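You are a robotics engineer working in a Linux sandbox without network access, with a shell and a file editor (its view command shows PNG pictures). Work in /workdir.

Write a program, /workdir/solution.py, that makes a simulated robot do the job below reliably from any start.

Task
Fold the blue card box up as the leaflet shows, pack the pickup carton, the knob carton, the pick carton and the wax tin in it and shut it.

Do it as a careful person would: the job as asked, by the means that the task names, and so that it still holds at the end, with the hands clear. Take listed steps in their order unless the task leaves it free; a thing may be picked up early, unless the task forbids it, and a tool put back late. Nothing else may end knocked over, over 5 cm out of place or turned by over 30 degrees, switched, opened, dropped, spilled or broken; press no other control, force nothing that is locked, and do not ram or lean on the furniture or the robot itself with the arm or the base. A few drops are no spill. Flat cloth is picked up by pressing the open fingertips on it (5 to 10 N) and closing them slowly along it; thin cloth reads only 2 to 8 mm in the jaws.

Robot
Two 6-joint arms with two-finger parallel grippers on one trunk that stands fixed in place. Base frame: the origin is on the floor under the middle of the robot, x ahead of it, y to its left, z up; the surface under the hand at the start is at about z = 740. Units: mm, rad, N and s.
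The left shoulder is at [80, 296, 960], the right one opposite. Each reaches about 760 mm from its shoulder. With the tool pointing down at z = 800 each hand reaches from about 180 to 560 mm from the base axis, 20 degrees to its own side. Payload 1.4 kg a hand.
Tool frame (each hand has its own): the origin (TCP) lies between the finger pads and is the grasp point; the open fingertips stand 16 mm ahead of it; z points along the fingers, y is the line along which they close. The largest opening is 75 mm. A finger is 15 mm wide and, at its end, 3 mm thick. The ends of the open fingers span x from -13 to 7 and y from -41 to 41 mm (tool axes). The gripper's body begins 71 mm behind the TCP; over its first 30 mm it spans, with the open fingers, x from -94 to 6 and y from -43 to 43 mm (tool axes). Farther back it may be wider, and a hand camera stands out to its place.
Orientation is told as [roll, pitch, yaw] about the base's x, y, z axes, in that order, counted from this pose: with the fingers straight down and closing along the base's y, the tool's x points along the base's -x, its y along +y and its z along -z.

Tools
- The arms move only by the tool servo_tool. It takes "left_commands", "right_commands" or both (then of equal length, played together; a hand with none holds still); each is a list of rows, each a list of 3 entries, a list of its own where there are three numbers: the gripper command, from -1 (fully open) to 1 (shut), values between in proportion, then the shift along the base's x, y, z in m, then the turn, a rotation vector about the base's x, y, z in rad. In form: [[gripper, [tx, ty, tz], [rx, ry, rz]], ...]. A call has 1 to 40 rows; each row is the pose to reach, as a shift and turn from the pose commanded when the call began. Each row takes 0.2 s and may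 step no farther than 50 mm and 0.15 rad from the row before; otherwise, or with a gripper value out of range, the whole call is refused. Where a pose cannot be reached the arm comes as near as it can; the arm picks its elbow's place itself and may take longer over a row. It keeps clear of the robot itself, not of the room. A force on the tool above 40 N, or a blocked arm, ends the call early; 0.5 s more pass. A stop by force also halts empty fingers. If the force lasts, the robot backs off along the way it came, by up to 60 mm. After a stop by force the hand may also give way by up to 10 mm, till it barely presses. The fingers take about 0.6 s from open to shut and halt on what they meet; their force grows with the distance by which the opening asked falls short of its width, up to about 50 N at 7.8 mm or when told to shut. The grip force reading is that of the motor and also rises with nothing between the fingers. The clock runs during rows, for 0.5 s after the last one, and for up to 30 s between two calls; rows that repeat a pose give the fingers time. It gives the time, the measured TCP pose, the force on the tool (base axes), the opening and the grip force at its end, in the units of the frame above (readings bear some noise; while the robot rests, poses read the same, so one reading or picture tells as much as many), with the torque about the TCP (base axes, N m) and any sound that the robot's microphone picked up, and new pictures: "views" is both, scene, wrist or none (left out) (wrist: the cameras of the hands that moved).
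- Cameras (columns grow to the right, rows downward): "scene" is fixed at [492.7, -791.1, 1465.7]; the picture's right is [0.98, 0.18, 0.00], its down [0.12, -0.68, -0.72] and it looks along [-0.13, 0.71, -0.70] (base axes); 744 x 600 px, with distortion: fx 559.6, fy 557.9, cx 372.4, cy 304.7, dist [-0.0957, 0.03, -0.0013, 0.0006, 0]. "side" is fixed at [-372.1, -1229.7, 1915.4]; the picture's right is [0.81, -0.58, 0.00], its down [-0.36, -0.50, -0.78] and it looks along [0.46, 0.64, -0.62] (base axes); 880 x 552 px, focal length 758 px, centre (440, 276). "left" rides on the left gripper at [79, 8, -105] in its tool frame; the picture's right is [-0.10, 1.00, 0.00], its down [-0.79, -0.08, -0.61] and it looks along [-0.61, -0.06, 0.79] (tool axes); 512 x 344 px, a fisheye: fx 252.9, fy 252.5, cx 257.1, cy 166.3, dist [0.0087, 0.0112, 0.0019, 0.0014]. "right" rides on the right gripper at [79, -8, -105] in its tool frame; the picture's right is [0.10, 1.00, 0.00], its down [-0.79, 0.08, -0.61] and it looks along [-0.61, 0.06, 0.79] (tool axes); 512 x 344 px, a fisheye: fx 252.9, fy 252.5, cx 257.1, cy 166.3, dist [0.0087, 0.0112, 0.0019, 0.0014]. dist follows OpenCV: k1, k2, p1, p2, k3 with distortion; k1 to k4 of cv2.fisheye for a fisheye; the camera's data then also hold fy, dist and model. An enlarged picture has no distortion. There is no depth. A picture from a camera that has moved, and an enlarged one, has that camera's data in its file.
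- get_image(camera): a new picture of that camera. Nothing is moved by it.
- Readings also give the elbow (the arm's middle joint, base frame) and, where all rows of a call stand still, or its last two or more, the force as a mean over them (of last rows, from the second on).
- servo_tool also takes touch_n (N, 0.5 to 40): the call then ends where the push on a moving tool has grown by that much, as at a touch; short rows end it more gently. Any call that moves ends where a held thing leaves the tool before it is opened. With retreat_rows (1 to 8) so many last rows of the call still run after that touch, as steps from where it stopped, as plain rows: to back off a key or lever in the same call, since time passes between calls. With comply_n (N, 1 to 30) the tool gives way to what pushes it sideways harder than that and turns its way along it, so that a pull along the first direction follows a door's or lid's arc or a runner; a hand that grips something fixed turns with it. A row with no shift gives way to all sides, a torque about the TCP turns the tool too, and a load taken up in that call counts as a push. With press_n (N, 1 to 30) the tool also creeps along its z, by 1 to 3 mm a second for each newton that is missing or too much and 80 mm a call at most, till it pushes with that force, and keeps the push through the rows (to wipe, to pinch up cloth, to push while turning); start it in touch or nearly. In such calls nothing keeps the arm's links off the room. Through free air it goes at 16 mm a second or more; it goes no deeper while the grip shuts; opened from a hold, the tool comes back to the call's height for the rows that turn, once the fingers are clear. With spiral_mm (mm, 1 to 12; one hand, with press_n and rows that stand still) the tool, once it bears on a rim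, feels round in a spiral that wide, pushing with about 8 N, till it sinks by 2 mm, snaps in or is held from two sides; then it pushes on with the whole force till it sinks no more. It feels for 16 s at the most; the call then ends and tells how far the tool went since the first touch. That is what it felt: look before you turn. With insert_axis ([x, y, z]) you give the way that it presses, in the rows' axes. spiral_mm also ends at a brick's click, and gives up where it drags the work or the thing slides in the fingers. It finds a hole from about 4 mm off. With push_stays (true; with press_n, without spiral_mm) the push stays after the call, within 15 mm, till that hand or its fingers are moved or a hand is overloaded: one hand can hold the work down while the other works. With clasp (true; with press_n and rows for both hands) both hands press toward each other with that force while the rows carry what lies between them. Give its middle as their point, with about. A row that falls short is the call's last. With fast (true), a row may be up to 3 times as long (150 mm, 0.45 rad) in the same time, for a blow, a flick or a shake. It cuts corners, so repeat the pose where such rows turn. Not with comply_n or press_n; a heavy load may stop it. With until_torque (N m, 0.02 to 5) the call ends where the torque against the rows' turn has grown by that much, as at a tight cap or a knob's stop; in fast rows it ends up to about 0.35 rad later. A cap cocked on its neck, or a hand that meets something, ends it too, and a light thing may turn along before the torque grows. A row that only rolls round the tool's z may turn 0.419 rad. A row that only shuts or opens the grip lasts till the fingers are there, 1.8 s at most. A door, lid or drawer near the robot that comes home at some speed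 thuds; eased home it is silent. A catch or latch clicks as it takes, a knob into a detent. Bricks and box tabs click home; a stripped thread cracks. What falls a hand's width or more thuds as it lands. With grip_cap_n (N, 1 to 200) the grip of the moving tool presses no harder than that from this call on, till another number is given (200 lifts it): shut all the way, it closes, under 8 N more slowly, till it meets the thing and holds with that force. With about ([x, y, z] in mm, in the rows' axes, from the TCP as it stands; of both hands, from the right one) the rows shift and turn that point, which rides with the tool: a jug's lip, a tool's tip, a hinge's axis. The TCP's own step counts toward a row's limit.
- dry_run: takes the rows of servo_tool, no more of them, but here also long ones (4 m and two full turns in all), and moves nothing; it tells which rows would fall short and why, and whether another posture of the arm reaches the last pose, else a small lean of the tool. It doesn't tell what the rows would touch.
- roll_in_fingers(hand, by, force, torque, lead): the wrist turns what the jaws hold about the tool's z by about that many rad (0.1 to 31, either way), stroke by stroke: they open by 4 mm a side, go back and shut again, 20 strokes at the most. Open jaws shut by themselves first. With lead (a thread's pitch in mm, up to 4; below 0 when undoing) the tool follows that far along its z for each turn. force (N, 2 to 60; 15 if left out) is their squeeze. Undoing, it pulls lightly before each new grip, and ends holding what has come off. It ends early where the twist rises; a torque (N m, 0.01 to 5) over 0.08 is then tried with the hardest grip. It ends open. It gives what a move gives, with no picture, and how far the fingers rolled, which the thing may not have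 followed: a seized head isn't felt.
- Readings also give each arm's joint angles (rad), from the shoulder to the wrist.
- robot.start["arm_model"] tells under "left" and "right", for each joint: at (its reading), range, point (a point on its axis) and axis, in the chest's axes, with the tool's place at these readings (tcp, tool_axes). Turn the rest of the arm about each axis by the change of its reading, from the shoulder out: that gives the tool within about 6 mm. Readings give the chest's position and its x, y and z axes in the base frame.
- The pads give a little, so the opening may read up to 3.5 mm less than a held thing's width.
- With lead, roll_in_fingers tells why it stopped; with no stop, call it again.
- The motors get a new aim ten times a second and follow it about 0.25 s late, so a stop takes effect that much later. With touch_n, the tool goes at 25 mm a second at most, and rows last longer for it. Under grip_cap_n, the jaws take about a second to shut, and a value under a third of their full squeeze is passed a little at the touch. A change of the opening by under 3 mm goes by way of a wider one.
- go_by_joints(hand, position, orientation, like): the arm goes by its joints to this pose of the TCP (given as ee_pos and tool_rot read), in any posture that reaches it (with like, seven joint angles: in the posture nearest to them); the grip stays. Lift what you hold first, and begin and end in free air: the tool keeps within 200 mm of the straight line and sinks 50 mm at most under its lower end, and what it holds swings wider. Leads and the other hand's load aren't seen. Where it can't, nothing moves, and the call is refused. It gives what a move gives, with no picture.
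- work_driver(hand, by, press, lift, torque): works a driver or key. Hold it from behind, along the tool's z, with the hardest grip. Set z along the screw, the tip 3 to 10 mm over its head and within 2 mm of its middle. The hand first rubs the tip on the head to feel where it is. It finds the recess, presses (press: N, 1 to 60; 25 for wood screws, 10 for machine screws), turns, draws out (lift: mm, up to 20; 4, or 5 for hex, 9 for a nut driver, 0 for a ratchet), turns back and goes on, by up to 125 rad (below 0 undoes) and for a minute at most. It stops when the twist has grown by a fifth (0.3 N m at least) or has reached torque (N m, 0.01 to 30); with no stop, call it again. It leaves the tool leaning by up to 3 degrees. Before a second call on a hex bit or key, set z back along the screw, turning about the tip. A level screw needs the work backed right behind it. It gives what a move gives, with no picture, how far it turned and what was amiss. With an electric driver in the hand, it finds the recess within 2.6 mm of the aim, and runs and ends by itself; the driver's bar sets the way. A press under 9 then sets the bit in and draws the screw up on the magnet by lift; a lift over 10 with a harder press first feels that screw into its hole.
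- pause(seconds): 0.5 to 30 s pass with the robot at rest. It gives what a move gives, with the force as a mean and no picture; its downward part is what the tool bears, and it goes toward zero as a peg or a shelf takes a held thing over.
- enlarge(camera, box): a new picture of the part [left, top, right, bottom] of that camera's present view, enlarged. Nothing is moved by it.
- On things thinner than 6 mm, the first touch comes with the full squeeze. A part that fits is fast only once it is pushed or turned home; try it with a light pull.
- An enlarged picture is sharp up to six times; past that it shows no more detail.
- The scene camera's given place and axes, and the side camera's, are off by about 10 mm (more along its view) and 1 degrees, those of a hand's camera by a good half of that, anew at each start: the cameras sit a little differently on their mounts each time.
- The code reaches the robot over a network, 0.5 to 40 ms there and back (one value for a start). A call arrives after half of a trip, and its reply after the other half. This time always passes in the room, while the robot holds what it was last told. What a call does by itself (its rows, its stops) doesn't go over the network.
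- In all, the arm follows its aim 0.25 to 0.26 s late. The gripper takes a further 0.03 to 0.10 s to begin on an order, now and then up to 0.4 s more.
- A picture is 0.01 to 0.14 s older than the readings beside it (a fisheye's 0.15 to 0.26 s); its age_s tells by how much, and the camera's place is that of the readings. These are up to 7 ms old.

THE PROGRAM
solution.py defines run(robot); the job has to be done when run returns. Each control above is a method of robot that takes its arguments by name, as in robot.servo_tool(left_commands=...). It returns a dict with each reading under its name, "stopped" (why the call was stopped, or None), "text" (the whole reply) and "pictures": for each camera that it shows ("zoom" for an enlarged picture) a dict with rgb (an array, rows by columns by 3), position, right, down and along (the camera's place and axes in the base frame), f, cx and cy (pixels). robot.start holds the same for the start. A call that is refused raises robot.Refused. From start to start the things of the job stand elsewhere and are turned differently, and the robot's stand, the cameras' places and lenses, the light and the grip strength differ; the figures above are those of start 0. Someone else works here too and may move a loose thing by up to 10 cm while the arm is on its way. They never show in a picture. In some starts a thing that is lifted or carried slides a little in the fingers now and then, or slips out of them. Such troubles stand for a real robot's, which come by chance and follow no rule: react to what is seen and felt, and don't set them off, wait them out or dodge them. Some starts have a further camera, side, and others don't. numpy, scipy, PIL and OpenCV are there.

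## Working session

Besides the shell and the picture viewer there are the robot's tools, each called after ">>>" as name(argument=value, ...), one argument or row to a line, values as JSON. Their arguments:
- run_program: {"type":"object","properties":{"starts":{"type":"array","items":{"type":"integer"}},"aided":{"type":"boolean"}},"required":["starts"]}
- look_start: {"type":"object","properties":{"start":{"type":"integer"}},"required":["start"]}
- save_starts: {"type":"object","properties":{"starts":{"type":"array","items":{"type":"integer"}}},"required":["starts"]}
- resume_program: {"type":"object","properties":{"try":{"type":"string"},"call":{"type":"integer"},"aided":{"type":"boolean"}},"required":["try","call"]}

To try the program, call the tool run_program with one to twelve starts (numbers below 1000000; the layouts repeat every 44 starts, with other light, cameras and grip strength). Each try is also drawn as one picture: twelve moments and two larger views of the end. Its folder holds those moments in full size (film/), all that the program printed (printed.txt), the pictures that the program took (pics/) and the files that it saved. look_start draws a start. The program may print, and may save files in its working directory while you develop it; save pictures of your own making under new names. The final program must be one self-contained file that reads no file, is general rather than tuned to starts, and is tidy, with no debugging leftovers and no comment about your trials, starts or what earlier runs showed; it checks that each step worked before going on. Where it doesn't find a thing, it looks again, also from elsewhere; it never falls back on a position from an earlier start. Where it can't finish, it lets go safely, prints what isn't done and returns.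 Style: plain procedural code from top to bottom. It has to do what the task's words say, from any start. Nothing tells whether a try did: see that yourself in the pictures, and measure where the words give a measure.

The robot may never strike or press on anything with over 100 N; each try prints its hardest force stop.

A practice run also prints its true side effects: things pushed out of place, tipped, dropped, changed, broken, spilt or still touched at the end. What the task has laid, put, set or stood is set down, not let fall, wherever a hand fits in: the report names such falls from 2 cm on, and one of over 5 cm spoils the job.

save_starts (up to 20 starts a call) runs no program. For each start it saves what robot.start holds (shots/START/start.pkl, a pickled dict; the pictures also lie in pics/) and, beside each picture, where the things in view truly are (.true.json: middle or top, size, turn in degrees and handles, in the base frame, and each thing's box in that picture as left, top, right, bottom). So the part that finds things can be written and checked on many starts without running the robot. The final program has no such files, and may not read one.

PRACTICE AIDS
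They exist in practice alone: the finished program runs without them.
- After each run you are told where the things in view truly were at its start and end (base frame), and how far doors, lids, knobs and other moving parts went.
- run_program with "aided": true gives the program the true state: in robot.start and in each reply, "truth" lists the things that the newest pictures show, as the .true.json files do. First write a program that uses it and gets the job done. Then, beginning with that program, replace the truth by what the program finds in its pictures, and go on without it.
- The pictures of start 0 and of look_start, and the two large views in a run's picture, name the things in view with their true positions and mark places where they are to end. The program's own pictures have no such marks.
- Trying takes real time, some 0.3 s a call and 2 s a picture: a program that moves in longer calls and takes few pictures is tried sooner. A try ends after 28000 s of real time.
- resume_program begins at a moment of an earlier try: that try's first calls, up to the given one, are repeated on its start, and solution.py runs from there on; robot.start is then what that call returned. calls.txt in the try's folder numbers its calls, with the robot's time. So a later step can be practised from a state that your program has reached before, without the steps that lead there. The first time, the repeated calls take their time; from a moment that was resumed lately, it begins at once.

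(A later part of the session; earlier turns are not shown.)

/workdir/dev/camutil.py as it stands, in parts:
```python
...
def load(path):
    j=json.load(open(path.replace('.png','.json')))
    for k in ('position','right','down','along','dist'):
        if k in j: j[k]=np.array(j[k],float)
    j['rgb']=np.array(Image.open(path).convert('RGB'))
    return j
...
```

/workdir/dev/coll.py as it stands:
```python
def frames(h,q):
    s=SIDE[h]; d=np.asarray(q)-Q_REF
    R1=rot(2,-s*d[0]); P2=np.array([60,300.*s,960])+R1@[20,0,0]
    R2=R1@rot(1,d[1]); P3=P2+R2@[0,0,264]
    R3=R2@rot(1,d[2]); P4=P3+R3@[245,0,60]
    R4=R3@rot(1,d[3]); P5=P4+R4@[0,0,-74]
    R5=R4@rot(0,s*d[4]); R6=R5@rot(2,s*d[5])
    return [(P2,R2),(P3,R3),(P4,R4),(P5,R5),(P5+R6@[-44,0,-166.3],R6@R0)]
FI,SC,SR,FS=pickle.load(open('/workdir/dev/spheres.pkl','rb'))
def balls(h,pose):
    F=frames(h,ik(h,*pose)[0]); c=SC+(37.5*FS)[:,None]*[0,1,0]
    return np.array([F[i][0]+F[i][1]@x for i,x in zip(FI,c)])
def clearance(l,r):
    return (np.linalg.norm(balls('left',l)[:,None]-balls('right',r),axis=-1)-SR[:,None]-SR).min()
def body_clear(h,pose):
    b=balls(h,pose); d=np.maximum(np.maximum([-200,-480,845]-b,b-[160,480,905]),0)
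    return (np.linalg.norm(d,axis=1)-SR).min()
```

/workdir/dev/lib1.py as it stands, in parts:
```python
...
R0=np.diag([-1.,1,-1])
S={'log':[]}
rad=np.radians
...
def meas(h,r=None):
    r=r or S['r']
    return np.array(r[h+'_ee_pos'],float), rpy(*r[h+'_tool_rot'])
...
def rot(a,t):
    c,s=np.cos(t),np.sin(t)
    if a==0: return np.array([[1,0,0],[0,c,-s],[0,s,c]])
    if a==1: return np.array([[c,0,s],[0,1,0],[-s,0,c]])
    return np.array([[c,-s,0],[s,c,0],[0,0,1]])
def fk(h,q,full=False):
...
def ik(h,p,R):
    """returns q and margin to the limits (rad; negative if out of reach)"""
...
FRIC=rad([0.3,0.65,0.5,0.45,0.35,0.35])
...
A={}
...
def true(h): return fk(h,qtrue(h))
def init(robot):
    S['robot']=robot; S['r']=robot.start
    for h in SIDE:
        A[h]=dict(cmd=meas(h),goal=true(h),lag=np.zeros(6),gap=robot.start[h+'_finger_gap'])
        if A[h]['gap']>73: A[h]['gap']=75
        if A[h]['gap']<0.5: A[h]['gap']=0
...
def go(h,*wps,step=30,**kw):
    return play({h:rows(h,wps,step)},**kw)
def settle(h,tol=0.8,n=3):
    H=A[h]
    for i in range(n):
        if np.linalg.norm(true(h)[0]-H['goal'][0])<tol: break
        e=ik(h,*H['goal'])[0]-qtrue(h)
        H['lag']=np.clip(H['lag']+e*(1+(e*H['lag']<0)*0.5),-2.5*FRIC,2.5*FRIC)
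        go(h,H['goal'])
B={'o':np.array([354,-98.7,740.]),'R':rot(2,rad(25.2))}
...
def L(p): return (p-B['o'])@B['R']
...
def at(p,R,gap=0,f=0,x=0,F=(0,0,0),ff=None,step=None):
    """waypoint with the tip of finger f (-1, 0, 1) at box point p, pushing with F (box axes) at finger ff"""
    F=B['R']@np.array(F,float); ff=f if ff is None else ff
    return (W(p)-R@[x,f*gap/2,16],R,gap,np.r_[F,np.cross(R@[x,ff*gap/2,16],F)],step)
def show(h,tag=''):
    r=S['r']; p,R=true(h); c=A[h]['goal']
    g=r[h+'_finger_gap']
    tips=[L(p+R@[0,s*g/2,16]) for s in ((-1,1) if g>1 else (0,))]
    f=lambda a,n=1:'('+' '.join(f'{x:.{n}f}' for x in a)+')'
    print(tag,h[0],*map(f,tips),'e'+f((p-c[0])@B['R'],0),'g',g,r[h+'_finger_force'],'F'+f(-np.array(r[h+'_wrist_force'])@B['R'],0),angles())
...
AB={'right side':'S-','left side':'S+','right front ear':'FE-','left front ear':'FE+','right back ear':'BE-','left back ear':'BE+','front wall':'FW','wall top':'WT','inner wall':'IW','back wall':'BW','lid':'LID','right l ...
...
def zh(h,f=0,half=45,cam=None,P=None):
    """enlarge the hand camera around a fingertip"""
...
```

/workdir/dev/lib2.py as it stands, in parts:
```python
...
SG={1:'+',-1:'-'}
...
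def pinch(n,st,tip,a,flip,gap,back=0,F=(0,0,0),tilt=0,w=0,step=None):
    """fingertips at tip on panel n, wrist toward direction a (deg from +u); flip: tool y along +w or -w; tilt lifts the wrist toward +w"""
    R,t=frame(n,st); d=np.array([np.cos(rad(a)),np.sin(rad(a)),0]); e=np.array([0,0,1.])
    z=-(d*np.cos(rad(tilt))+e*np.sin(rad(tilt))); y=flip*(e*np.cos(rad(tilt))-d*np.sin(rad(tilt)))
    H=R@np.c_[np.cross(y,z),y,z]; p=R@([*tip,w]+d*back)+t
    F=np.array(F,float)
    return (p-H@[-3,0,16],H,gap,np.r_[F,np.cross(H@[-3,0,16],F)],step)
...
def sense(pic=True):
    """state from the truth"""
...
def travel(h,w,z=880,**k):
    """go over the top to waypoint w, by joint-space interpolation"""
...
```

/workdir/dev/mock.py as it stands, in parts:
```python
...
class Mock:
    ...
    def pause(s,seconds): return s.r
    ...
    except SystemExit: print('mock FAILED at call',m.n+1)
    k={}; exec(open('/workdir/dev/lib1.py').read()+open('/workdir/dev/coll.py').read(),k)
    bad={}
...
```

View /tmp/m.png

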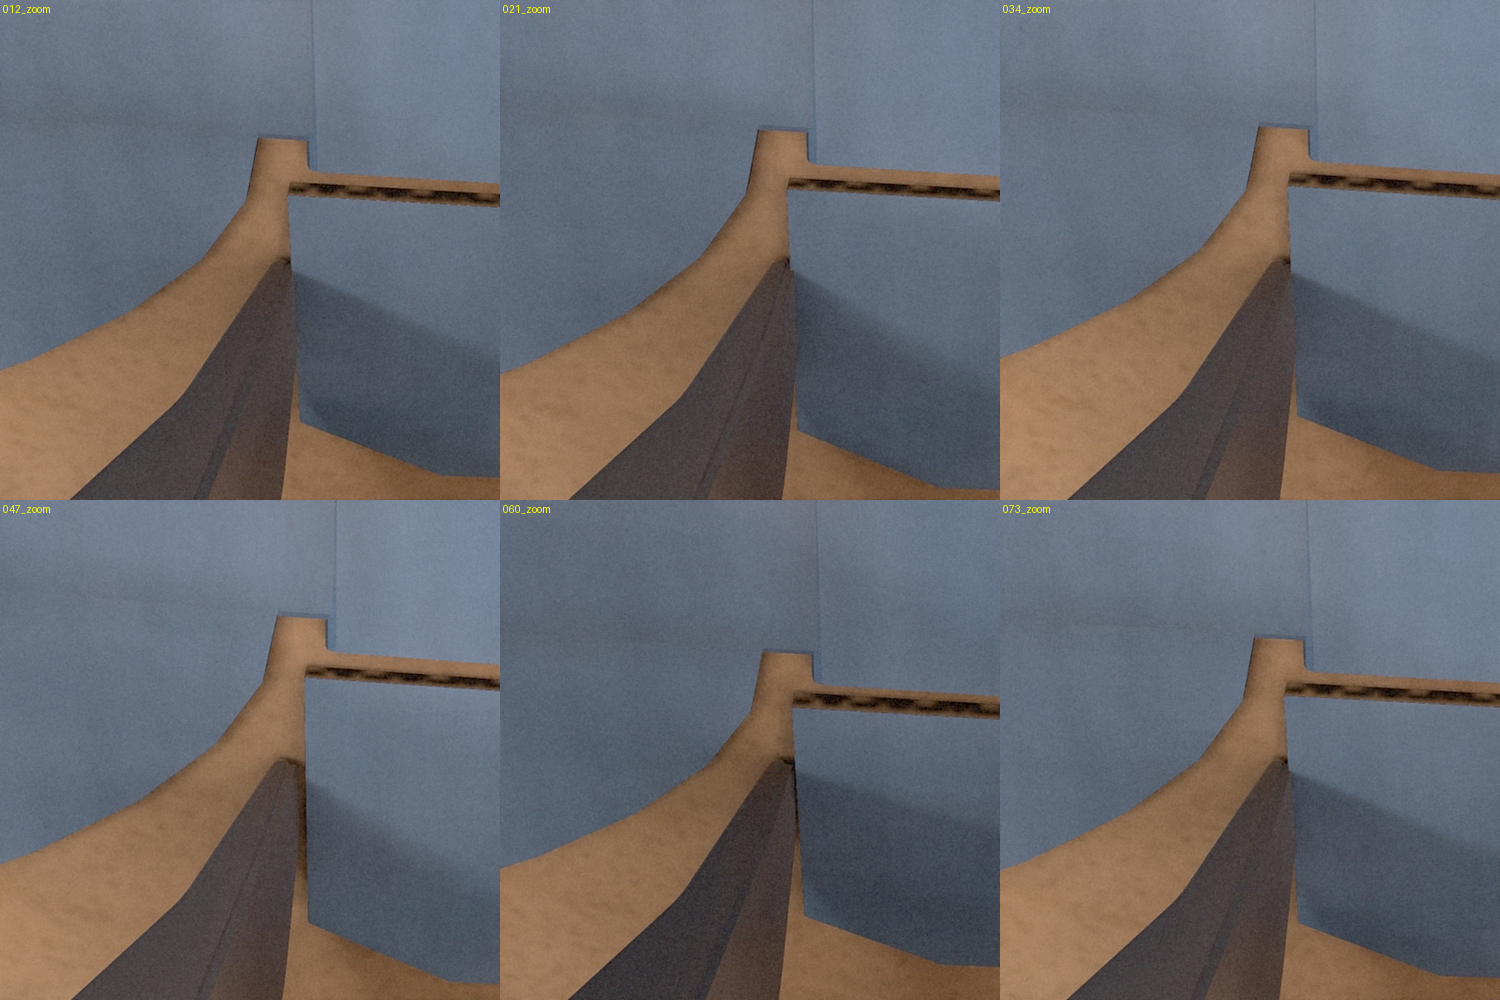

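```bash
cd /workdir; cat >> dev/lib2.py <<'E'
def tipv(h,f):
    p,R=true(h); return L(p+R@[-3,f*S['r'][h+'_finger_gap']/2,16])
def roll_ear(h,s,pitch=0,first=True,top=62):
    u=126*s; N=-17; g=75; v=-141
    O=lambda a: B['R']@rot(0,-rad(a))@rot(1,rad(pitch))@R0
    a=-2.6
    go(h,*(travel(h,at((u,v,40),O(a),g,-1,x=-3)) if first else []),at((u,v,7),O(a),g,-1,x=-3)); settle(h)
    go(h,at((u,v,-1.5),O(a),g,-1,x=-3,F=(0,0,N),ff=0),step=3); show(h,'press'); o=[]
    for i in range(5):
        g-=3.3; v+=1.3*(i<2)
        r=go(h,at((u,v,-1.5),O(a+i),g,-1,x=-3,F=(0,0,N),ff=0)); o.append((r[h+'_finger_gap'],r[h+'_finger_force']))
        if r[h+'_finger_force']>6: break
    print(o); show(h,'sq')
    v=tipv(h,1)[1]
    for a in (10,25,40,52,top):
        g=S['r'][h+'_finger_gap']
        w=list(at((u,v,1),O(a),g,1,x=-3,F=(0,0,N))); w[2]=A[h]['gap']=40
        go(h,w,grip_cap_n=6,step=3); show(h,a)
        if S['r'][h+'_finger_gap']<44: break
    A[h]['gap']=g
    go(h,at((u,v,1),O(a),75,1,x=-3,F=(0,0,N)),at((u,v,1),O(a),75,1,x=-3),at((u,v+10,40),O(a),75,1,x=-3),step=10,grip_cap_n=200); show(h,'open')
E
cat > dev/e9.py <<'E'
def run(robot):
    init(robot); h='right'; st=sense(False)
    roll_ear(h,1,-3)
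    sense()
E
cat dev/lib1.py dev/lib2.py dev/e9.py > solution.py; python3 dev/mock.py | tail -3
```

```text
ST x=354 y=-99 th=25
mock ok 12 calls 16 s
tight (call: arms, body) {}
```

>>> run_program(
  starts=[0],
  aided=true,
)

```text
start 0: the program ran to its end; ended at 18 s after 12 calls; force stops 0; side effects: none; picture: runs/029_start0/film.png
truly, at the start (base frame, mm): blue card box middle [354.0, -99.0, 741.0], turned -155.0 degrees; pickup carton middle [388.0, 181.0, 753.0], turned -76.0 degrees; blue card box inside top [355.0, -100.0, 743.0], turned -155.0 degrees; knob carton middle [244.0, 146.0, 752.0], turned -35.0 degrees; pick carton middle [293.0, 256.0, 749.0], turned 123.0 degrees; wax tin middle [518.0, 220.0, 749.0], turned 92.0 degrees; blue card box right front ear middle [192.0, -56.0, 741.0], turned to -0.0 degrees (shut 90.0, open 0.0); blue card box right side middle [238.0, -153.0, 741.0], turned to -0.0 degrees (shut 90.0, open 0.0); blue card box front wall middle [308.0, -1.0, 741.0], turned to -0.0 degrees (shut 90.0, open 0.0); blue card box wall top middle [295.0, 26.0, 741.0], turned to 0.0 degrees (shut 90.0, open 0.0); new roller middle [338.0, 360.0, 758.0], turned -70.0 degrees; blue card box inner wall middle [283.0, 53.0, 741.0], turned to 0.0 degrees (shut 90.0, open 0.0); blue card box right back ear middle [284.0, -250.0, 741.0], turned to 0.0 degrees (shut 90.0, open 0.0); blue card box back wall middle [400.0, -196.0, 741.0], turned to -0.0 degrees (shut 90.0, open 0.0); crank middle [353.0, 485.0, 805.0], turned -90.0 degrees; blue card box left front ear middle [424.0, 53.0, 741.0], turned to -0.0 degrees (shut 90.0, open 0.0)
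truly, at the end (base frame, mm): blue card box middle [356.0, -101.0, 741.0], turned -155.0 degrees; pickup carton middle [388.0, 181.0, 753.0], turned -76.0 degrees; blue card box inside top [357.0, -103.0, 743.0], turned -155.0 degrees; knob carton middle [244.0, 146.0, 752.0], turned -35.0 degrees; pick carton middle [293.0, 256.0, 749.0], turned 123.0 degrees; wax tin middle [518.0, 220.0, 749.0], turned 92.0 degrees; blue card box left back ear middle [517.0, -145.0, 742.0], turned to 0.5 degrees (shut 90.0, open 0.0); blue card box left side middle [473.0, -48.0, 742.0], turned to 0.0 degrees (shut 90.0, open 0.0); blue card box back wall middle [401.0, -199.0, 742.0], turned to 0.1 degrees (shut 90.0, open 0.0); blue card box left lid wing middle [552.0, -247.0, 742.0], turned to 0.0 degrees (shut 90.0, open 0.0); blue card box lid middle [444.0, -293.0, 742.0], turned to -0.1 degrees (shut 90.0, open 0.0); box leaflet middle [710.0, -131.0, 873.0], turned -94.0 degrees; blue card box left front ear middle [428.0, 50.0, 742.0], turned to 0.1 degrees (shut 90.0, open 0.0); blue card box front wall middle [311.0, -3.0, 742.0], turned to 0.0 degrees (shut 90.0, open 0.0); blue card box right back ear middle [285.0, -252.0, 742.0], turned to 0.0 degrees (shut 90.0, open 0.0); blue card box lid flap middle [485.0, -383.0, 742.0], turned to -0.0 degrees (shut 90.0, open 0.0)
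truly, parts that move: blue card box right front ear turns from 90 (shut) to 0 (open) degrees: -0 at the start, -0 to -0 on the way, -0 at the end; blue card box right side turns from 90 (shut) to 0 (open) degrees: -0 at the start, -0 to -0 on the way, -0 at the end; blue card box front wall turns from 90 (shut) to 0 (open) degrees: -0 at the start, -0 to -0 on the way, 0 at the end; blue card box wall top turns from 90 (shut) to 0 (open) degrees: 0 at the start, 0 to 0 on the way, 0 at the end; blue card box inner wall turns from 90 (shut) to 0 (open) degrees: 0 at the start, 0 to 0 on the way, 0 at the end; blue card box right back ear turns from 90 (shut) to 0 (open) degrees: 0 at the start, 0 to 0 on the way, 0 at the end; blue card box back wall turns from 90 (shut) to 0 (open) degrees: -0 at the start, -0 to 0.1 on the way, 0.1 at the end; blue card box left front ear turns from 90 (shut) to 0 (open) degrees: -0 at the start, -0 to 0.1 on the way, 0.1 at the end
ST x=354 y=-99 th=25
press r (120.0 -141.1 -4.0) (119.8 -66.4 -1.5) e(-3 -0 -3) g 74.8 0.1 F(4 -2 -19) | 
[(72.5, 2.8), (69.6, 6.3)]
sq r (120.3 -137.5 -3.7) (120.0 -67.9 -1.6) e(-3 1 -2) g 69.6 6.3 F(-5 2 -19) | box[ 0. -1.  1.] 0 t0
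10 r (120.4 -127.7 9.4) (120.5 -73.1 -0.1) e(-3 2 -2) g 55.4 0.1 F(-7 -0 -14) | box[ 1. -2.  1.] 0 t0
25 r (120.5 -107.1 15.8) (120.5 -71.8 0.0) e(-2 3 -5) g 38.7 0.1 F(6 0 -17) | box[ 1. -3.  1.] 0 t0
open r (121.3 -128.0 70.4) (120.8 -60.5 37.7) e(-2 -2 -2) g 75.0 0.0 F(-0 1 2) | box[ 1. -3.  1.] 0 t0
ST x=356 y=-101 th=25
```

```bash
cd /workdir; cat > dev/e9.py <<'E'
def ang(n):
    for t in S['r'].get('truth',[]):
        if 'now' in t and 'blue' in t['name'] and AB[t['name'][14:]]==n: return t['now']
def attempt(h,s,pitch,cap,thr,first=False):
    u=128*s; N=-17; g=75; v=-141
    O=lambda a: B['R']@rot(0,-rad(a))@rot(1,rad(pitch))@R0
    a=-2.6
    go(h,*(travel(h,at((u,v,40),O(a),g,-1,x=-3)) if first else []),at((u,v,7),O(a),g,-1,x=-3),grip_cap_n=200); settle(h)
    if first: zh(h,-1,40)
    go(h,at((u,v,-1.5),O(a),g,-1,x=-3,F=(0,0,N),ff=0),step=3); print('--',pitch,cap,thr)
    def pr(t): r=S['r']; print(f"{t}:g{r[h+'_finger_gap']} f{r[h+'_finger_force']} o{tipv(h,-1)[1:]} i{tipv(h,1)[1:]} e{ang('BE+')}")
    for i in range(5):
        g-=3.3; v+=1.3*(i<2)
        r=go(h,at((u,v,-1.5),O(a+i),g,-1,x=-3,F=(0,0,N),ff=0)); pr(i)
        if r[h+'_finger_force']>thr: break
    v=tipv(h,1)[1]; a+=i
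    for k,ff in ((1,.5),(2,1),(5,1),(12,1)):
        g1=S['r'][h+'_finger_gap']
        w=list(at((u,v,0),O(a+k),g1,1,x=-3,F=(0,0,N),ff=ff)); w[2]=A[h]['gap']=40 if cap else g
        go(h,w,step=3,**({'grip_cap_n':cap} if cap else {})); pr(round(a+k))
    A[h]['gap']=g
    go(h,at((u,v,1),O(a+k),75,1,x=-3,F=(0,0,N)),at((u,v,1),O(a+k),75,1,x=-3),at((u,v,15),O(0),75,1,x=-3),step=10,grip_cap_n=200); sense(False)
def run(robot):
    init(robot); h='right'; st=sense(False)
    attempt(h,1,0,0,6,True)
    attempt(h,1,0,6,8)
    attempt(h,1,-3,0,8)
    attempt(h,1,3,0,8)
E
cat dev/lib1.py dev/lib2.py dev/e9.py > solution.py; python3 dev/mock.py | tail -2
```

```text
mock FAILED at call 46
tight (call: arms, body) {}
```

>>> run_program(
  starts=[0],
  aided=true,
)

```text
start 0: the program ran to its end; ended at 46 s after 39 calls; force stops 0; side effects: none; picture: runs/030_start0/film.png
truly, at the start (base frame, mm): blue card box middle [354.0, -99.0, 741.0], turned -155.0 degrees; pickup carton middle [388.0, 181.0, 753.0], turned -76.0 degrees; blue card box inside top [355.0, -100.0, 743.0], turned -155.0 degrees; knob carton middle [244.0, 146.0, 752.0], turned -35.0 degrees; pick carton middle [293.0, 256.0, 749.0], turned 123.0 degrees; wax tin middle [518.0, 220.0, 749.0], turned 92.0 degrees; blue card box right front ear middle [192.0, -56.0, 741.0], turned to -0.0 degrees (shut 90.0, open 0.0); blue card box right side middle [238.0, -153.0, 741.0], turned to -0.0 degrees (shut 90.0, open 0.0); blue card box front wall middle [308.0, -1.0, 741.0], turned to -0.0 degrees (shut 90.0, open 0.0); blue card box wall top middle [295.0, 26.0, 741.0], turned to 0.0 degrees (shut 90.0, open 0.0); new roller middle [338.0, 360.0, 758.0], turned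 -70.0 degrees; blue card box inner wall middle [283.0, 53.0, 741.0], turned to 0.0 degrees (shut 90.0, open 0.0); blue card box right back ear middle [284.0, -250.0, 741.0], turned to 0.0 degrees (shut 90.0, open 0.0); blue card box back wall middle [400.0, -196.0, 741.0], turned to -0.0 degrees (shut 90.0, open 0.0); crank middle [353.0, 485.0, 805.0], turned -90.0 degrees; blue card box left front ear middle [424.0, 53.0, 741.0], turned to -0.0 degrees (shut 90.0, open 0.0)
truly, at the end (base frame, mm): blue card box middle [357.0, -102.0, 742.0], turned -156.0 degrees; pickup carton middle [388.0, 181.0, 753.0], turned -76.0 degrees; blue card box inside top [357.0, -103.0, 743.0], turned -156.0 degrees; knob carton middle [244.0, 146.0, 752.0], turned -35.0 degrees; pick carton middle [293.0, 256.0, 749.0], turned 123.0 degrees; wax tin middle [518.0, 220.0, 749.0], turned 92.0 degrees; blue card box left back ear middle [518.0, -147.0, 742.0], turned to 1.0 degrees (shut 90.0, open 0.0); blue card box left lid wing middle [553.0, -248.0, 742.0], turned to 0.0 degrees (shut 90.0, open 0.0); blue card box left side middle [473.0, -49.0, 742.0], turned to 0.0 degrees (shut 90.0, open 0.0); blue card box back wall middle [402.0, -200.0, 742.0], turned to 0.1 degrees (shut 90.0, open 0.0); blue card box lid middle [444.0, -294.0, 742.0], turned to -0.1 degrees (shut 90.0, open 0.0); box leaflet middle [710.0, -131.0, 873.0], turned -94.0 degrees; blue card box left front ear middle [429.0, 49.0, 742.0], turned to 0.1 degrees (shut 90.0, open 0.0); blue card box lid flap middle [485.0, -384.0, 742.0], turned to 0.0 degrees (shut 90.0, open 0.0); blue card box front wall middle [312.0, -3.0, 742.0], turned to -0.0 degrees (shut 90.0, open 0.0); blue card box right back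 ear middle [285.0, -253.0, 742.0], turned to 0.1 degrees (shut 90.0, open 0.0)
truly, parts that move: blue card box right front ear turns from 90 (shut) to 0 (open) degrees: -0 at the start, -0 to -0 on the way, -0 at the end; blue card box right side turns from 90 (shut) to 0 (open) degrees: -0 at the start, -0 to -0 on the way, -0 at the end; blue card box front wall turns from 90 (shut) to 0 (open) degrees: -0 at the start, -0 to -0 on the way, -0 at the end; blue card box wall top turns from 90 (shut) to 0 (open) degrees: 0 at the start, 0 to 0 on the way, 0 at the end; blue card box inner wall turns from 90 (shut) to 0 (open) degrees: 0 at the start, 0 to 0 on the way, 0 at the end; blue card box right back ear turns from 90 (shut) to 0 (open) degrees: 0 at the start, 0 to 0.1 on the way, 0.1 at the end; blue card box back wall turns from 90 (shut) to 0 (open) degrees: -0 at the start, -0 to 0.1 on the way, 0.1 at the end; blue card box left front ear turns from 90 (shut) to 0 (open) degrees: -0 at the start, -0 to 0.1 on the way, 0.1 at the end
ST x=354 y=-99 th=25
-- 0 0 6
0:g71.5 f0.0 o[-140.4   -4.2] i[-68.9  -1.6] e0.1
1:g68.8 f2.3 o[-138.5   -4. ] i[-69.8  -1.8] e0.1
2:g66.5 f7.3 o[-137.    -3.9] i[-70.5  -1.9] e0.2
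0:g66.5 f7.5 o[-137.    -2.5] i[-70.6  -1.4] e0.8
1:g66.5 f7.7 o[-137.6   -0.2] i[-71.1  -1.3] e3.0
4:g66.3 f7.1 o[-136.8    3.8] i[-70.7  -1. ] e6.8
11:g65.8 f5.1 o[-134.8   12. ] i[-70.3  -0.6] e14.7
ST x=355 y=-100 th=25
-- 0 6 8
0:g71.8 f1.7 o[-140.7   -4.1] i[-68.9  -1.8] e0.2
1:g68.7 f3.9 o[-138.4   -4. ] i[-69.7  -1.8] e0.1
2:g66.8 f10.5 o[-137.8   -3.7] i[-71.   -1.8] e0.1
0:g61.2 f9.8 o[-137.1   -1.4] i[-75.9  -1.5] e1.8
1:g58.0 f9.6 o[-136.6    0.8] i[-78.7  -1.2] e3.4
4:g57.9 f9.4 o[-136.     4.5] i[-78.3  -1. ] e6.9
11:g57.8 f8.2 o[-133.9   11.7] i[-77.4  -0.5] e13.9
ST x=356 y=-101 th=25
-- -3 0 8
0:g72.0 f3.0 o[-140.3   -3.6] i[-68.3  -1.3] e0.5
1:g69.3 f6.3 o[-137.2   -3.3] i[-67.9  -1.2] e0.6
2:g66.9 f7.1 o[-137.    -3.4] i[-70.1  -1.5] e0.6
3:g63.4 f7.1 o[-136.2   -3.2] i[-72.9  -1.6] e0.9
4:g59.7 f7.3 o[-135.5   -2.6] i[-75.8  -1.4] e1.4
2:g59.7 f6.3 o[-135.7    0.4] i[-76.   -0.9] e3.8
3:g59.5 f6.0 o[-136.     2.8] i[-76.6  -0.4] e5.6
6:g59.5 f5.3 o[-135.2    5.5] i[-76.   -0.6] e8.6
13:g59.2 f4.8 o[-133.    12.9] i[-75.3  -0.2] e15.9
ST x=357 y=-102 th=24
LIMIT right [ 514.4 -146.1  764.8] [17.6 86.1 12.6 85.1 85.9 -5.4] -0.06
```

```bash
cd /workdir; python3 - <<'E'
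s=open('dev/lib2.py').read()
s=s[:s.index('def roll_ear')]
s+='''def ang(n):
    for t in S['r'].get('truth',[]):
        if 'now' in t and 'blue' in t['name'] and AB[t['name'][14:]]==n: return t['now']
def roll_ear(h,s,pitch=0,top=62):
    u=128*s; N=-17; g=75; v=-141; a=-2.6
    O=lambda a: B['R']@rot(0,-rad(a))@rot(1,rad(pitch))@R0
    def pr(t): r=S['r']; print(f"{t}:g{r[h+'_finger_gap']} f{r[h+'_finger_force']} o{tipv(h,-1)[1:]} i{tipv(h,1)[1:]} e{ang('BE'+SG[s])}")
    go(h,*travel(h,at((u,v,40),O(a),g,-1,x=-3)),at((u,v,7),O(a),g,-1,x=-3)); settle(h)
    if ang('BE'+SG[s]) is None: zh(h,-1,40)
    go(h,at((u,v,-1.5),O(a),g,-1,x=-3,F=(0,0,N),ff=0),step=3)
    for i in range(5):
        g-=3.3; v+=1.3*(i<2)
        r=go(h,at((u,v,-1.5),O(a+i),g,-1,x=-3,F=(0,0,N),ff=0))
        if r[h+'_finger_force']>6.5 and i>1: break
    pr(i); v=tipv(h,1)[1]; a+=i
    ws=[at((u,v,0),O(a+k),g,1,x=-3,F=(0,0,N),ff=ff) for k,ff in((1,.5),(2,1),(5,1),(9,1))]
    go(h,*ws,step=3); a+=9; pr(round(a))
    while a<top:
        if S['r'][h+'_finger_force']<5.5:
            g-=3.3; v-=2; r=go(h,at((u,v,0),O(a),g,1,x=-3,F=(0,0,N))); pr(' c')
            if r[h+'_finger_force']<2.5: break
        a=min(a+9,top)
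        go(h,at((u,v,0),O(a),g,1,x=-3,F=(0,0,N)),step=3); pr(round(a))
    go(h,at((u,v,1),O(a),75,1,x=-3,F=(0,0,N)),at((u,v,1),O(a),75,1,x=-3),at((u,v+10,40),O(a),75,1,x=-3),step=10); show(h,'open')
'''
open('dev/lib2.py','w').write(s)
E
cat > dev/e9.py <<'E'
def run(robot):
    init(robot); h='right'; st=sense(False)
    roll_ear(h,1,-2)
    sense()
E
sed -i 's/s.r\[h+._finger_gap.\]=(1-g)\*37.5/s.r[h+"_finger_gap"]=(1-g)*37.5; s.r[h+"_finger_force"]=7/' dev/mock.py
cat dev/lib1.py dev/lib2.py dev/e9.py > solution.py; python3 dev/mock.py | tail -2
```

```text
mock FAILED at call 14
tight (call: arms, body) {}
```

>>> run_program(
  starts=[0],
  aided=true,
)

```text
start 0: the program ran to its end; ended at 18 s after 14 calls; force stops 0; side effects: none; picture: runs/031_start0/film.png
truly, at the start (base frame, mm): blue card box middle [354.0, -99.0, 741.0], turned -155.0 degrees; pickup carton middle [388.0, 181.0, 753.0], turned -76.0 degrees; blue card box inside top [355.0, -100.0, 743.0], turned -155.0 degrees; knob carton middle [244.0, 146.0, 752.0], turned -35.0 degrees; pick carton middle [293.0, 256.0, 749.0], turned 123.0 degrees; wax tin middle [518.0, 220.0, 749.0], turned 92.0 degrees; blue card box right front ear middle [192.0, -56.0, 741.0], turned to -0.0 degrees (shut 90.0, open 0.0); blue card box right side middle [238.0, -153.0, 741.0], turned to -0.0 degrees (shut 90.0, open 0.0); blue card box front wall middle [308.0, -1.0, 741.0], turned to -0.0 degrees (shut 90.0, open 0.0); blue card box wall top middle [295.0, 26.0, 741.0], turned to 0.0 degrees (shut 90.0, open 0.0); new roller middle [338.0, 360.0, 758.0], turned -70.0 degrees; blue card box inner wall middle [283.0, 53.0, 741.0], turned to 0.0 degrees (shut 90.0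, open 0.0); blue card box right back ear middle [284.0, -250.0, 741.0], turned to 0.0 degrees (shut 90.0, open 0.0); blue card box back wall middle [400.0, -196.0, 741.0], turned to -0.0 degrees (shut 90.0, open 0.0); crank middle [353.0, 485.0, 805.0], turned -90.0 degrees; blue card box left front ear middle [424.0, 53.0, 741.0], turned to -0.0 degrees (shut 90.0, open 0.0)
truly, at the end (base frame, mm): blue card box middle [354.0, -99.0, 742.0], turned -155.0 degrees; pickup carton middle [388.0, 181.0, 753.0], turned -76.0 degrees; blue card box inside top [355.0, -100.0, 743.0], turned -155.0 degrees; knob carton middle [244.0, 146.0, 752.0], turned -35.0 degrees; pick carton middle [293.0, 256.0, 749.0], turned 123.0 degrees; wax tin middle [518.0, 220.0, 749.0], turned 92.0 degrees; blue card box left back ear middle [516.0, -141.0, 744.0], turned to 4.1 degrees (shut 90.0, open 0.0); blue card box left side middle [470.0, -44.0, 741.0], turned to -0.0 degrees (shut 90.0, open 0.0); blue card box left lid wing middle [552.0, -243.0, 742.0], turned to 0.0 degrees (shut 90.0, open 0.0); blue card box back wall middle [400.0, -197.0, 742.0], turned to 0.1 degrees (shut 90.0, open 0.0); blue card box lid middle [444.0, -290.0, 742.0], turned to -0.1 degrees (shut 90.0, open 0.0); box leaflet middle [710.0, -131.0, 873.0], turned -94.0 degrees; blue card box left front ear middle [424.0, 53.0, 742.0], turned to 0.0 degrees (shut 90.0, open 0.0); blue card box front wall middle [308.0, -1.0, 742.0], turned to 0.0 degrees (shut 90.0, open 0.0); blue card box lid flap middle [487.0, -379.0, 742.0], turned to 0.0 degrees (shut 90.0, open 0.0); blue card box right back ear middle [284.0, -251.0, 742.0], turned to 0.0 degrees (shut 90.0, open 0.0)
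truly, parts that move: blue card box right front ear turns from 90 (shut) to 0 (open) degrees: -0 at the start, -0 to -0 on the way, -0 at the end; blue card box right side turns from 90 (shut) to 0 (open) degrees: -0 at the start, -0 to -0 on the way, -0 at the end; blue card box front wall turns from 90 (shut) to 0 (open) degrees: -0 at the start, -0 to -0 on the way, 0 at the end; blue card box wall top turns from 90 (shut) to 0 (open) degrees: 0 at the start, 0 to 0 on the way, 0 at the end; blue card box inner wall turns from 90 (shut) to 0 (open) degrees: 0 at the start, 0 to 0 on the way, 0 at the end; blue card box right back ear turns from 90 (shut) to 0 (open) degrees: 0 at the start, 0 to 0 on the way, 0 at the end; blue card box back wall turns from 90 (shut) to 0 (open) degrees: -0 at the start, -0 to 0.1 on the way, 0.1 at the end; blue card box left front ear turns from 90 (shut) to 0 (open) degrees: -0 at the start, -0 to -0 on the way, 0 at the end
ST x=354 y=-99 th=25
2:g67.0 f8.0 o[-136.4   -3.4] i[-69.4  -1.5] e0.1
8:g66.6 f6.3 o[-135.3    8.6] i[-69.3  -0.5] e11.0
17:g66.0 f3.6 o[-131.1   19. ] i[-68.   -0.3] e21.8
 c:g61.5 f0.0 o[-129.5   18. ] i[-70.7  -0.1] e4.1
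open r (122.8 -134.7 60.1) (122.4 -63.4 36.8) e(-2 -2 -3) g 75.0 0.0 F(1 0 3) | BE+4.1
ST x=354 y=-99 th=25 BE+=4
```

```bash
cd /workdir; python3 - <<'E'
s=open('dev/lib2.py').read()
s=s[:s.index('def roll_ear')]
s+='''def roll_ear(h,s,pitch=0,top=45,gend=53.3):
    u=128*s; N=-17; g=75; v=-141; a=-2.6
    O=lambda a: B['R']@rot(0,-rad(a))@rot(1,rad(pitch))@R0
    def pr(t): r=S['r']; print(f"{t}:g{r[h+'_finger_gap']} f{r[h+'_finger_force']} o{tipv(h,-1)[1:]} i{tipv(h,1)[1:]} e{ang('BE'+SG[s])}")
    go(h,*travel(h,at((u,v,40),O(a),g,-1,x=-3)),at((u,v,7),O(a),g,-1,x=-3)); settle(h)
    if ang('BE'+SG[s]) is None: zh(h,-1,40)
    go(h,at((u,v,-1.5),O(a),g,-1,x=-3,F=(0,0,N),ff=0),step=3)
    for i,a in enumerate((-2.6,-2.1,-1.6,-1.1,-0.3,0.5)):
        g=gend+3.4*(5-i); v=min(v+1.5,-137.5)
        r=go(h,at((u,v,-1.5),O(a),g,-1,x=-3,F=(0,0,N),ff=0)); pr(i)
    v=tipv(h,1)[1]+3
    def wp(a,ff=1):
        w=at((u,v-3*np.cos(rad(a)),3*np.sin(rad(a))),O(a),g,1,x=-3,F=(0,0,N),ff=ff); return w
    go(h,*[wp(a+k,ff) for k,ff in((1,.5),(2,1),(5,1),(9,1))],step=3); a+=9; pr(round(a))
    while a<top:
        a=min(a+9,top)
        go(h,wp(a),step=3); pr(round(a))
    g=75
    go(h,wp(a),at((u,v,1),O(a),75,1,x=-3),at((u,v+10,40),O(a),75,1,x=-3),step=10); show(h,'open')
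'''
open('dev/lib2.py','w').write(s)
E
sed -i 's/roll_ear(h,1,-2)/roll_ear(h,1,-5,50)/' dev/e9.py
cat dev/lib1.py dev/lib2.py dev/e9.py > solution.py; python3 dev/mock.py | tail -3
```

```text
ST x=354 y=-99 th=25
mock ok 18 calls 23 s
tight (call: arms, body) {}
```

>>> run_program(
  starts=[0],
  aided=true,
)

```text
start 0: the program ran to its end; ended at 26 s after 20 calls; force stops 0; side effects: none; picture: runs/032_start0/film.png
truly, at the start (base frame, mm): blue card box middle [354.0, -99.0, 741.0], turned -155.0 degrees; pickup carton middle [388.0, 181.0, 753.0], turned -76.0 degrees; blue card box inside top [355.0, -100.0, 743.0], turned -155.0 degrees; knob carton middle [244.0, 146.0, 752.0], turned -35.0 degrees; pick carton middle [293.0, 256.0, 749.0], turned 123.0 degrees; wax tin middle [518.0, 220.0, 749.0], turned 92.0 degrees; blue card box right front ear middle [192.0, -56.0, 741.0], turned to -0.0 degrees (shut 90.0, open 0.0); blue card box right side middle [238.0, -153.0, 741.0], turned to -0.0 degrees (shut 90.0, open 0.0); blue card box front wall middle [308.0, -1.0, 741.0], turned to -0.0 degrees (shut 90.0, open 0.0); blue card box wall top middle [295.0, 26.0, 741.0], turned to 0.0 degrees (shut 90.0, open 0.0); new roller middle [338.0, 360.0, 758.0], turned -70.0 degrees; blue card box inner wall middle [283.0, 53.0, 741.0], turned to 0.0 degrees (shut 90.0, open 0.0); blue card box right back ear middle [284.0, -250.0, 741.0], turned to 0.0 degrees (shut 90.0, open 0.0); blue card box back wall middle [400.0, -196.0, 741.0], turned to -0.0 degrees (shut 90.0, open 0.0); crank middle [353.0, 485.0, 805.0], turned -90.0 degrees; blue card box left front ear middle [424.0, 53.0, 741.0], turned to -0.0 degrees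 (shut 90.0, open 0.0)
truly, at the end (base frame, mm): blue card box middle [354.0, -99.0, 742.0], turned -155.0 degrees; pickup carton middle [388.0, 181.0, 753.0], turned -76.0 degrees; blue card box inside top [355.0, -101.0, 743.0], turned -155.0 degrees; knob carton middle [244.0, 146.0, 752.0], turned -35.0 degrees; pick carton middle [293.0, 256.0, 749.0], turned 123.0 degrees; wax tin middle [518.0, 220.0, 749.0], turned 92.0 degrees; blue card box left back ear middle [515.0, -140.0, 752.0], turned to 21.0 degrees (shut 90.0, open 0.0); blue card box left side middle [470.0, -44.0, 742.0], turned to -0.0 degrees (shut 90.0, open 0.0); blue card box back wall middle [401.0, -197.0, 742.0], turned to 0.1 degrees (shut 90.0, open 0.0); blue card box left lid wing middle [552.0, -243.0, 742.0], turned to 0.0 degrees (shut 90.0, open 0.0); blue card box lid middle [445.0, -290.0, 742.0], turned to -0.1 degrees (shut 90.0, open 0.0); box leaflet middle [710.0, -131.0, 873.0], turned -94.0 degrees; blue card box left front ear middle [424.0, 53.0, 742.0], turned to 0.1 degrees (shut 90.0, open 0.0); blue card box front wall middle [308.0, -2.0, 742.0], turned to -0.0 degrees (shut 90.0, open 0.0); blue card box right back ear middle [285.0, -252.0, 742.0], turned to 0.2 degrees (shut 90.0, open 0.0); blue card box wall top middle [295.0, 25.0, 742.0], turned to -0.0 degrees (shut 90.0, open 0.0)
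truly, parts that move: blue card box right front ear turns from 90 (shut) to 0 (open) degrees: -0 at the start, -0 to -0 on the way, -0 at the end; blue card box right side turns from 90 (shut) to 0 (open) degrees: -0 at the start, -0 to -0 on the way, -0 at the end; blue card box front wall turns from 90 (shut) to 0 (open) degrees: -0 at the start, -0 to -0 on the way, -0 at the end; blue card box wall top turns from 90 (shut) to 0 (open) degrees: 0 at the start, 0 to 0 on the way, -0 at the end; blue card box inner wall turns from 90 (shut) to 0 (open) degrees: 0 at the start, 0 to 0 on the way, 0 at the end; blue card box right back ear turns from 90 (shut) to 0 (open) degrees: 0 at the start, 0 to 0.2 on the way, 0.2 at the end; blue card box back wall turns from 90 (shut) to 0 (open) degrees: -0 at the start, -0 to 0.1 on the way, 0.1 at the end; blue card box left front ear turns from 90 (shut) to 0 (open) degrees: -0 at the start, -0 to 0.1 on the way, 0.1 at the end
ST x=354 y=-99 th=25
0:g71.1 f2.0 o[-139.8   -3.3] i[-68.7  -1.1] e0.1
1:g67.3 f1.2 o[-138.5   -3.6] i[-71.3  -1.3] e0.1
2:g64.5 f5.6 o[-137.3   -3.3] i[-72.8  -1.3] e0.1
3:g62.2 f8.4 o[-136.6   -3.5] i[-74.4  -1.5] e0.2
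4:g58.3 f5.2 o[-135.4   -3.1] i[-77.1  -1.3] e0.3
5:g55.4 f10.4 o[-134.6   -3.1] i[-79.3  -1.5] e0.5
10:g55.2 f10.0 o[-133.3    9.3] i[-78.8   0.4] e11.5
18:g55.2 f9.3 o[-129.6   17.4] i[-76.9   0.9] e20.2
28:g55.2 f9.4 o[-125.2   25.8] i[-75.9   1.1] e29.3
36:g55.0 f9.2 o[-119.9   32.9] i[-74.9   1.2] e38.1
46:g55.0 f9.4 o[-113.2   40. ] i[-73.8   1.6] e47.2
50:g55.0 f9.0 o[-110.1   42.6] i[-73.7   1.4] e51.7
open r (124.7 -115.1 96.6) (124.4 -67.9 38.3) e(-0 -1 -1) g 75.0 0.0 F(-6 -1 2) | BE+21.0
ST x=354 y=-99 th=25 BE+=21
```

```bash
cd /workdir; tail -4 runs/032*/calls.txt | cut -c1-200; cat > dev/mk.py <<'E'
"""mk.py eN [run call]: build solution.py, embedding the commanded poses of that moment"""
import sys,glob,pickle,re,numpy as np
src=open('/workdir/dev/lib1.py').read()+open('/workdir/dev/lib2.py').read()
if len(sys.argv)>2:
    d=glob.glob('/workdir/runs/'+sys.argv[2]+'*')[0]; call=int(sys.argv[3])
    line=[l for l in open(d+'/calls.txt') if re.match(r'\s*%d\b'%call,l)][0]; print(line[:150])
    t=float(re.search(r'(\d+\.\d+) ?s',line).group(1))
    log=[l for l in pickle.load(open(d+'/log.pkl','rb')) if isinstance(l,tuple)]
    cmd={}
    for l in log:
        if l[-1]<=t+0.06: cmd[l[0]]=l[1].tolist(); tt=l[-1]
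    print('log time',tt,'call time',t)
    src+=f'RESUME={cmd!r}\n'
src+=open(f'/workdir/dev/{sys.argv[1]}.py').read()
open('/workdir/solution.py','w').write(src)
E
python3 - <<'E'
s=open('/workdir/dev/lib1.py').read()
s=s.replace("        if A[h]['gap']>73","        if 'RESUME' in globals() and type(robot).__name__!='Mock':\n            q=np.array(RESUME[h]); A[h].update(cmd=fk(h,q),lag=np.clip(q-ik(h,*meas(h))[0],-FRIC,FRIC))\n        if A[h]['gap']>73")
open('/workdir/dev/lib1.py','w').write(s)
E
cat > dev/e10.py <<'E'
def run(robot):
    init(robot); h='right'; st=sense(False); st.update({'BE+':21}); n='BE+'
    zh(h,0,60)
    tip=(126,-108); a=-105; fl=1
    def P(g,gap,**k): return pinch(n,{**st,n:g},tip,a,fl,gap,**k)
    for fl in (1,-1):
        if ik(h,*P(60,10)[:2])[1]>0: break
    print('flip',fl)
    go(h,*travel(h,P(21,30,back=45,tilt=20,w=3),z=830),P(21,30,back=8,tilt=20,w=5),step=20); show(h,'in'); zh(h,0,60)
    go(h,P(40,0,F=(0,0,-2)),P(40,0,F=(0,0,-2)),P(40,0,F=(0,0,-2)),step=8); show(h,'shut'); zh(h,0,60)
    cur=40
    for g,wait in ((60,0),(60,15),(90,0),(90,15),(120,0),(120,15)):
        go(h,*[P(x,0,F=(0,0,-2)) for x in np.linspace(cur,g,5)],step=10); show(h,g)
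        if wait: S['r']=robot.pause(seconds=wait); show(h,'held')
        cur=g*0.7
        go(h,P(g,40),P(cur,60),step=10); show(h,'rel')
        S['r']=robot.pause(seconds=3); show(h,'rel3')
        cur=max(40,ang(n) or cur)
        go(h,P(cur,60),P(cur,0,F=(0,0,-2)),P(cur,0,F=(0,0,-2)),step=10)
E
python3 dev/mk.py e10 032 20; python3 dev/mock.py | tail -4
```

```text
17 22.7 s servo_tool
18 25.9 s servo_tool
19 25.9 s get_image
20 25.9 s enlarge
20 25.9 s enlarge

log time 25.9 call time 25.9
ST x=354 y=-99 th=25
flip 1
mock ok 20 calls 43 s
tight (call: arms, body) {}
```

>>> resume_program(
  try="runs/032_start0",
  call=20,
  aided=true,
)

```text
start 0: the program ran to its end; ended at 26 s after 2 calls; force stops 0; side effects: none; picture: runs/033_start0/film.png
truly, at the start (base frame, mm): blue card box middle [354.0, -99.0, 741.0], turned -155.0 degrees; pickup carton middle [388.0, 181.0, 753.0], turned -76.0 degrees; blue card box inside top [355.0, -100.0, 743.0], turned -155.0 degrees; knob carton middle [244.0, 146.0, 752.0], turned -35.0 degrees; pick carton middle [293.0, 256.0, 749.0], turned 123.0 degrees; wax tin middle [518.0, 220.0, 749.0], turned 92.0 degrees; blue card box right front ear middle [192.0, -56.0, 741.0], turned to -0.0 degrees (shut 90.0, open 0.0); blue card box right side middle [238.0, -153.0, 741.0], turned to -0.0 degrees (shut 90.0, open 0.0); blue card box front wall middle [308.0, -1.0, 741.0], turned to -0.0 degrees (shut 90.0, open 0.0); blue card box wall top middle [295.0, 26.0, 741.0], turned to 0.0 degrees (shut 90.0, open 0.0); new roller middle [338.0, 360.0, 758.0], turned -70.0 degrees; blue card box inner wall middle [283.0, 53.0, 741.0], turned to 0.0 degrees (shut 90.0, open 0.0); blue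 card box right back ear middle [284.0, -250.0, 741.0], turned to 0.0 degrees (shut 90.0, open 0.0); blue card box back wall middle [400.0, -196.0, 741.0], turned to -0.0 degrees (shut 90.0, open 0.0); crank middle [353.0, 485.0, 805.0], turned -90.0 degrees; blue card box left front ear middle [424.0, 53.0, 741.0], turned to -0.0 degrees (shut 90.0, open 0.0)
truly, at the end (base frame, mm): blue card box middle [354.0, -99.0, 742.0], turned -155.0 degrees; pickup carton middle [388.0, 181.0, 753.0], turned -76.0 degrees; blue card box inside top [355.0, -101.0, 743.0], turned -155.0 degrees; knob carton middle [244.0, 146.0, 752.0], turned -35.0 degrees; pick carton middle [293.0, 256.0, 749.0], turned 123.0 degrees; wax tin middle [518.0, 220.0, 749.0], turned 92.0 degrees; blue card box left back ear middle [515.0, -140.0, 752.0], turned to 21.0 degrees (shut 90.0, open 0.0); blue card box left side middle [470.0, -44.0, 742.0], turned to -0.0 degrees (shut 90.0, open 0.0); blue card box back wall middle [401.0, -197.0, 742.0], turned to 0.1 degrees (shut 90.0, open 0.0); blue card box left lid wing middle [552.0, -243.0, 742.0], turned to 0.0 degrees (shut 90.0, open 0.0); blue card box lid middle [445.0, -290.0, 742.0], turned to -0.1 degrees (shut 90.0, open 0.0); box leaflet middle [710.0, -131.0, 873.0], turned -94.0 degrees; blue card box left front ear middle [424.0, 53.0, 742.0], turned to 0.1 degrees (shut 90.0, open 0.0); blue card box front wall middle [308.0, -2.0, 742.0], turned to -0.0 degrees (shut 90.0, open 0.0); blue card box right back ear middle [285.0, -252.0, 742.0], turned to 0.2 degrees (shut 90.0, open 0.0); blue card box wall top middle [295.0, 25.0, 742.0], turned to -0.0 degrees (shut 90.0, open 0.0)
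truly, parts that move: blue card box right front ear turns from 90 (shut) to 0 (open) degrees: -0 at the start, -0 to -0 on the way, -0 at the end; blue card box right side turns from 90 (shut) to 0 (open) degrees: -0 at the start, -0 to -0 on the way, -0 at the end; blue card box front wall turns from 90 (shut) to 0 (open) degrees: -0 at the start, -0 to -0 on the way, -0 at the end; blue card box wall top turns from 90 (shut) to 0 (open) degrees: 0 at the start, 0 to 0 on the way, -0 at the end; blue card box inner wall turns from 90 (shut) to 0 (open) degrees: 0 at the start, 0 to 0 on the way, 0 at the end; blue card box right back ear turns from 90 (shut) to 0 (open) degrees: 0 at the start, 0 to 0.2 on the way, 0.2 at the end; blue card box back wall turns from 90 (shut) to 0 (open) degrees: -0 at the start, -0 to 0.1 on the way, 0.1 at the end; blue card box left front ear turns from 90 (shut) to 0 (open) degrees: -0 at the start, -0 to 0.1 on the way, 0.1 at the end
ST x=354 y=-99 th=25 BE+=21
flip 1
LIMIT right [ 491.2 -153.1  830. ] [ 25.7  74.   25.3  88.5 111.1   3.7] -0.01
```

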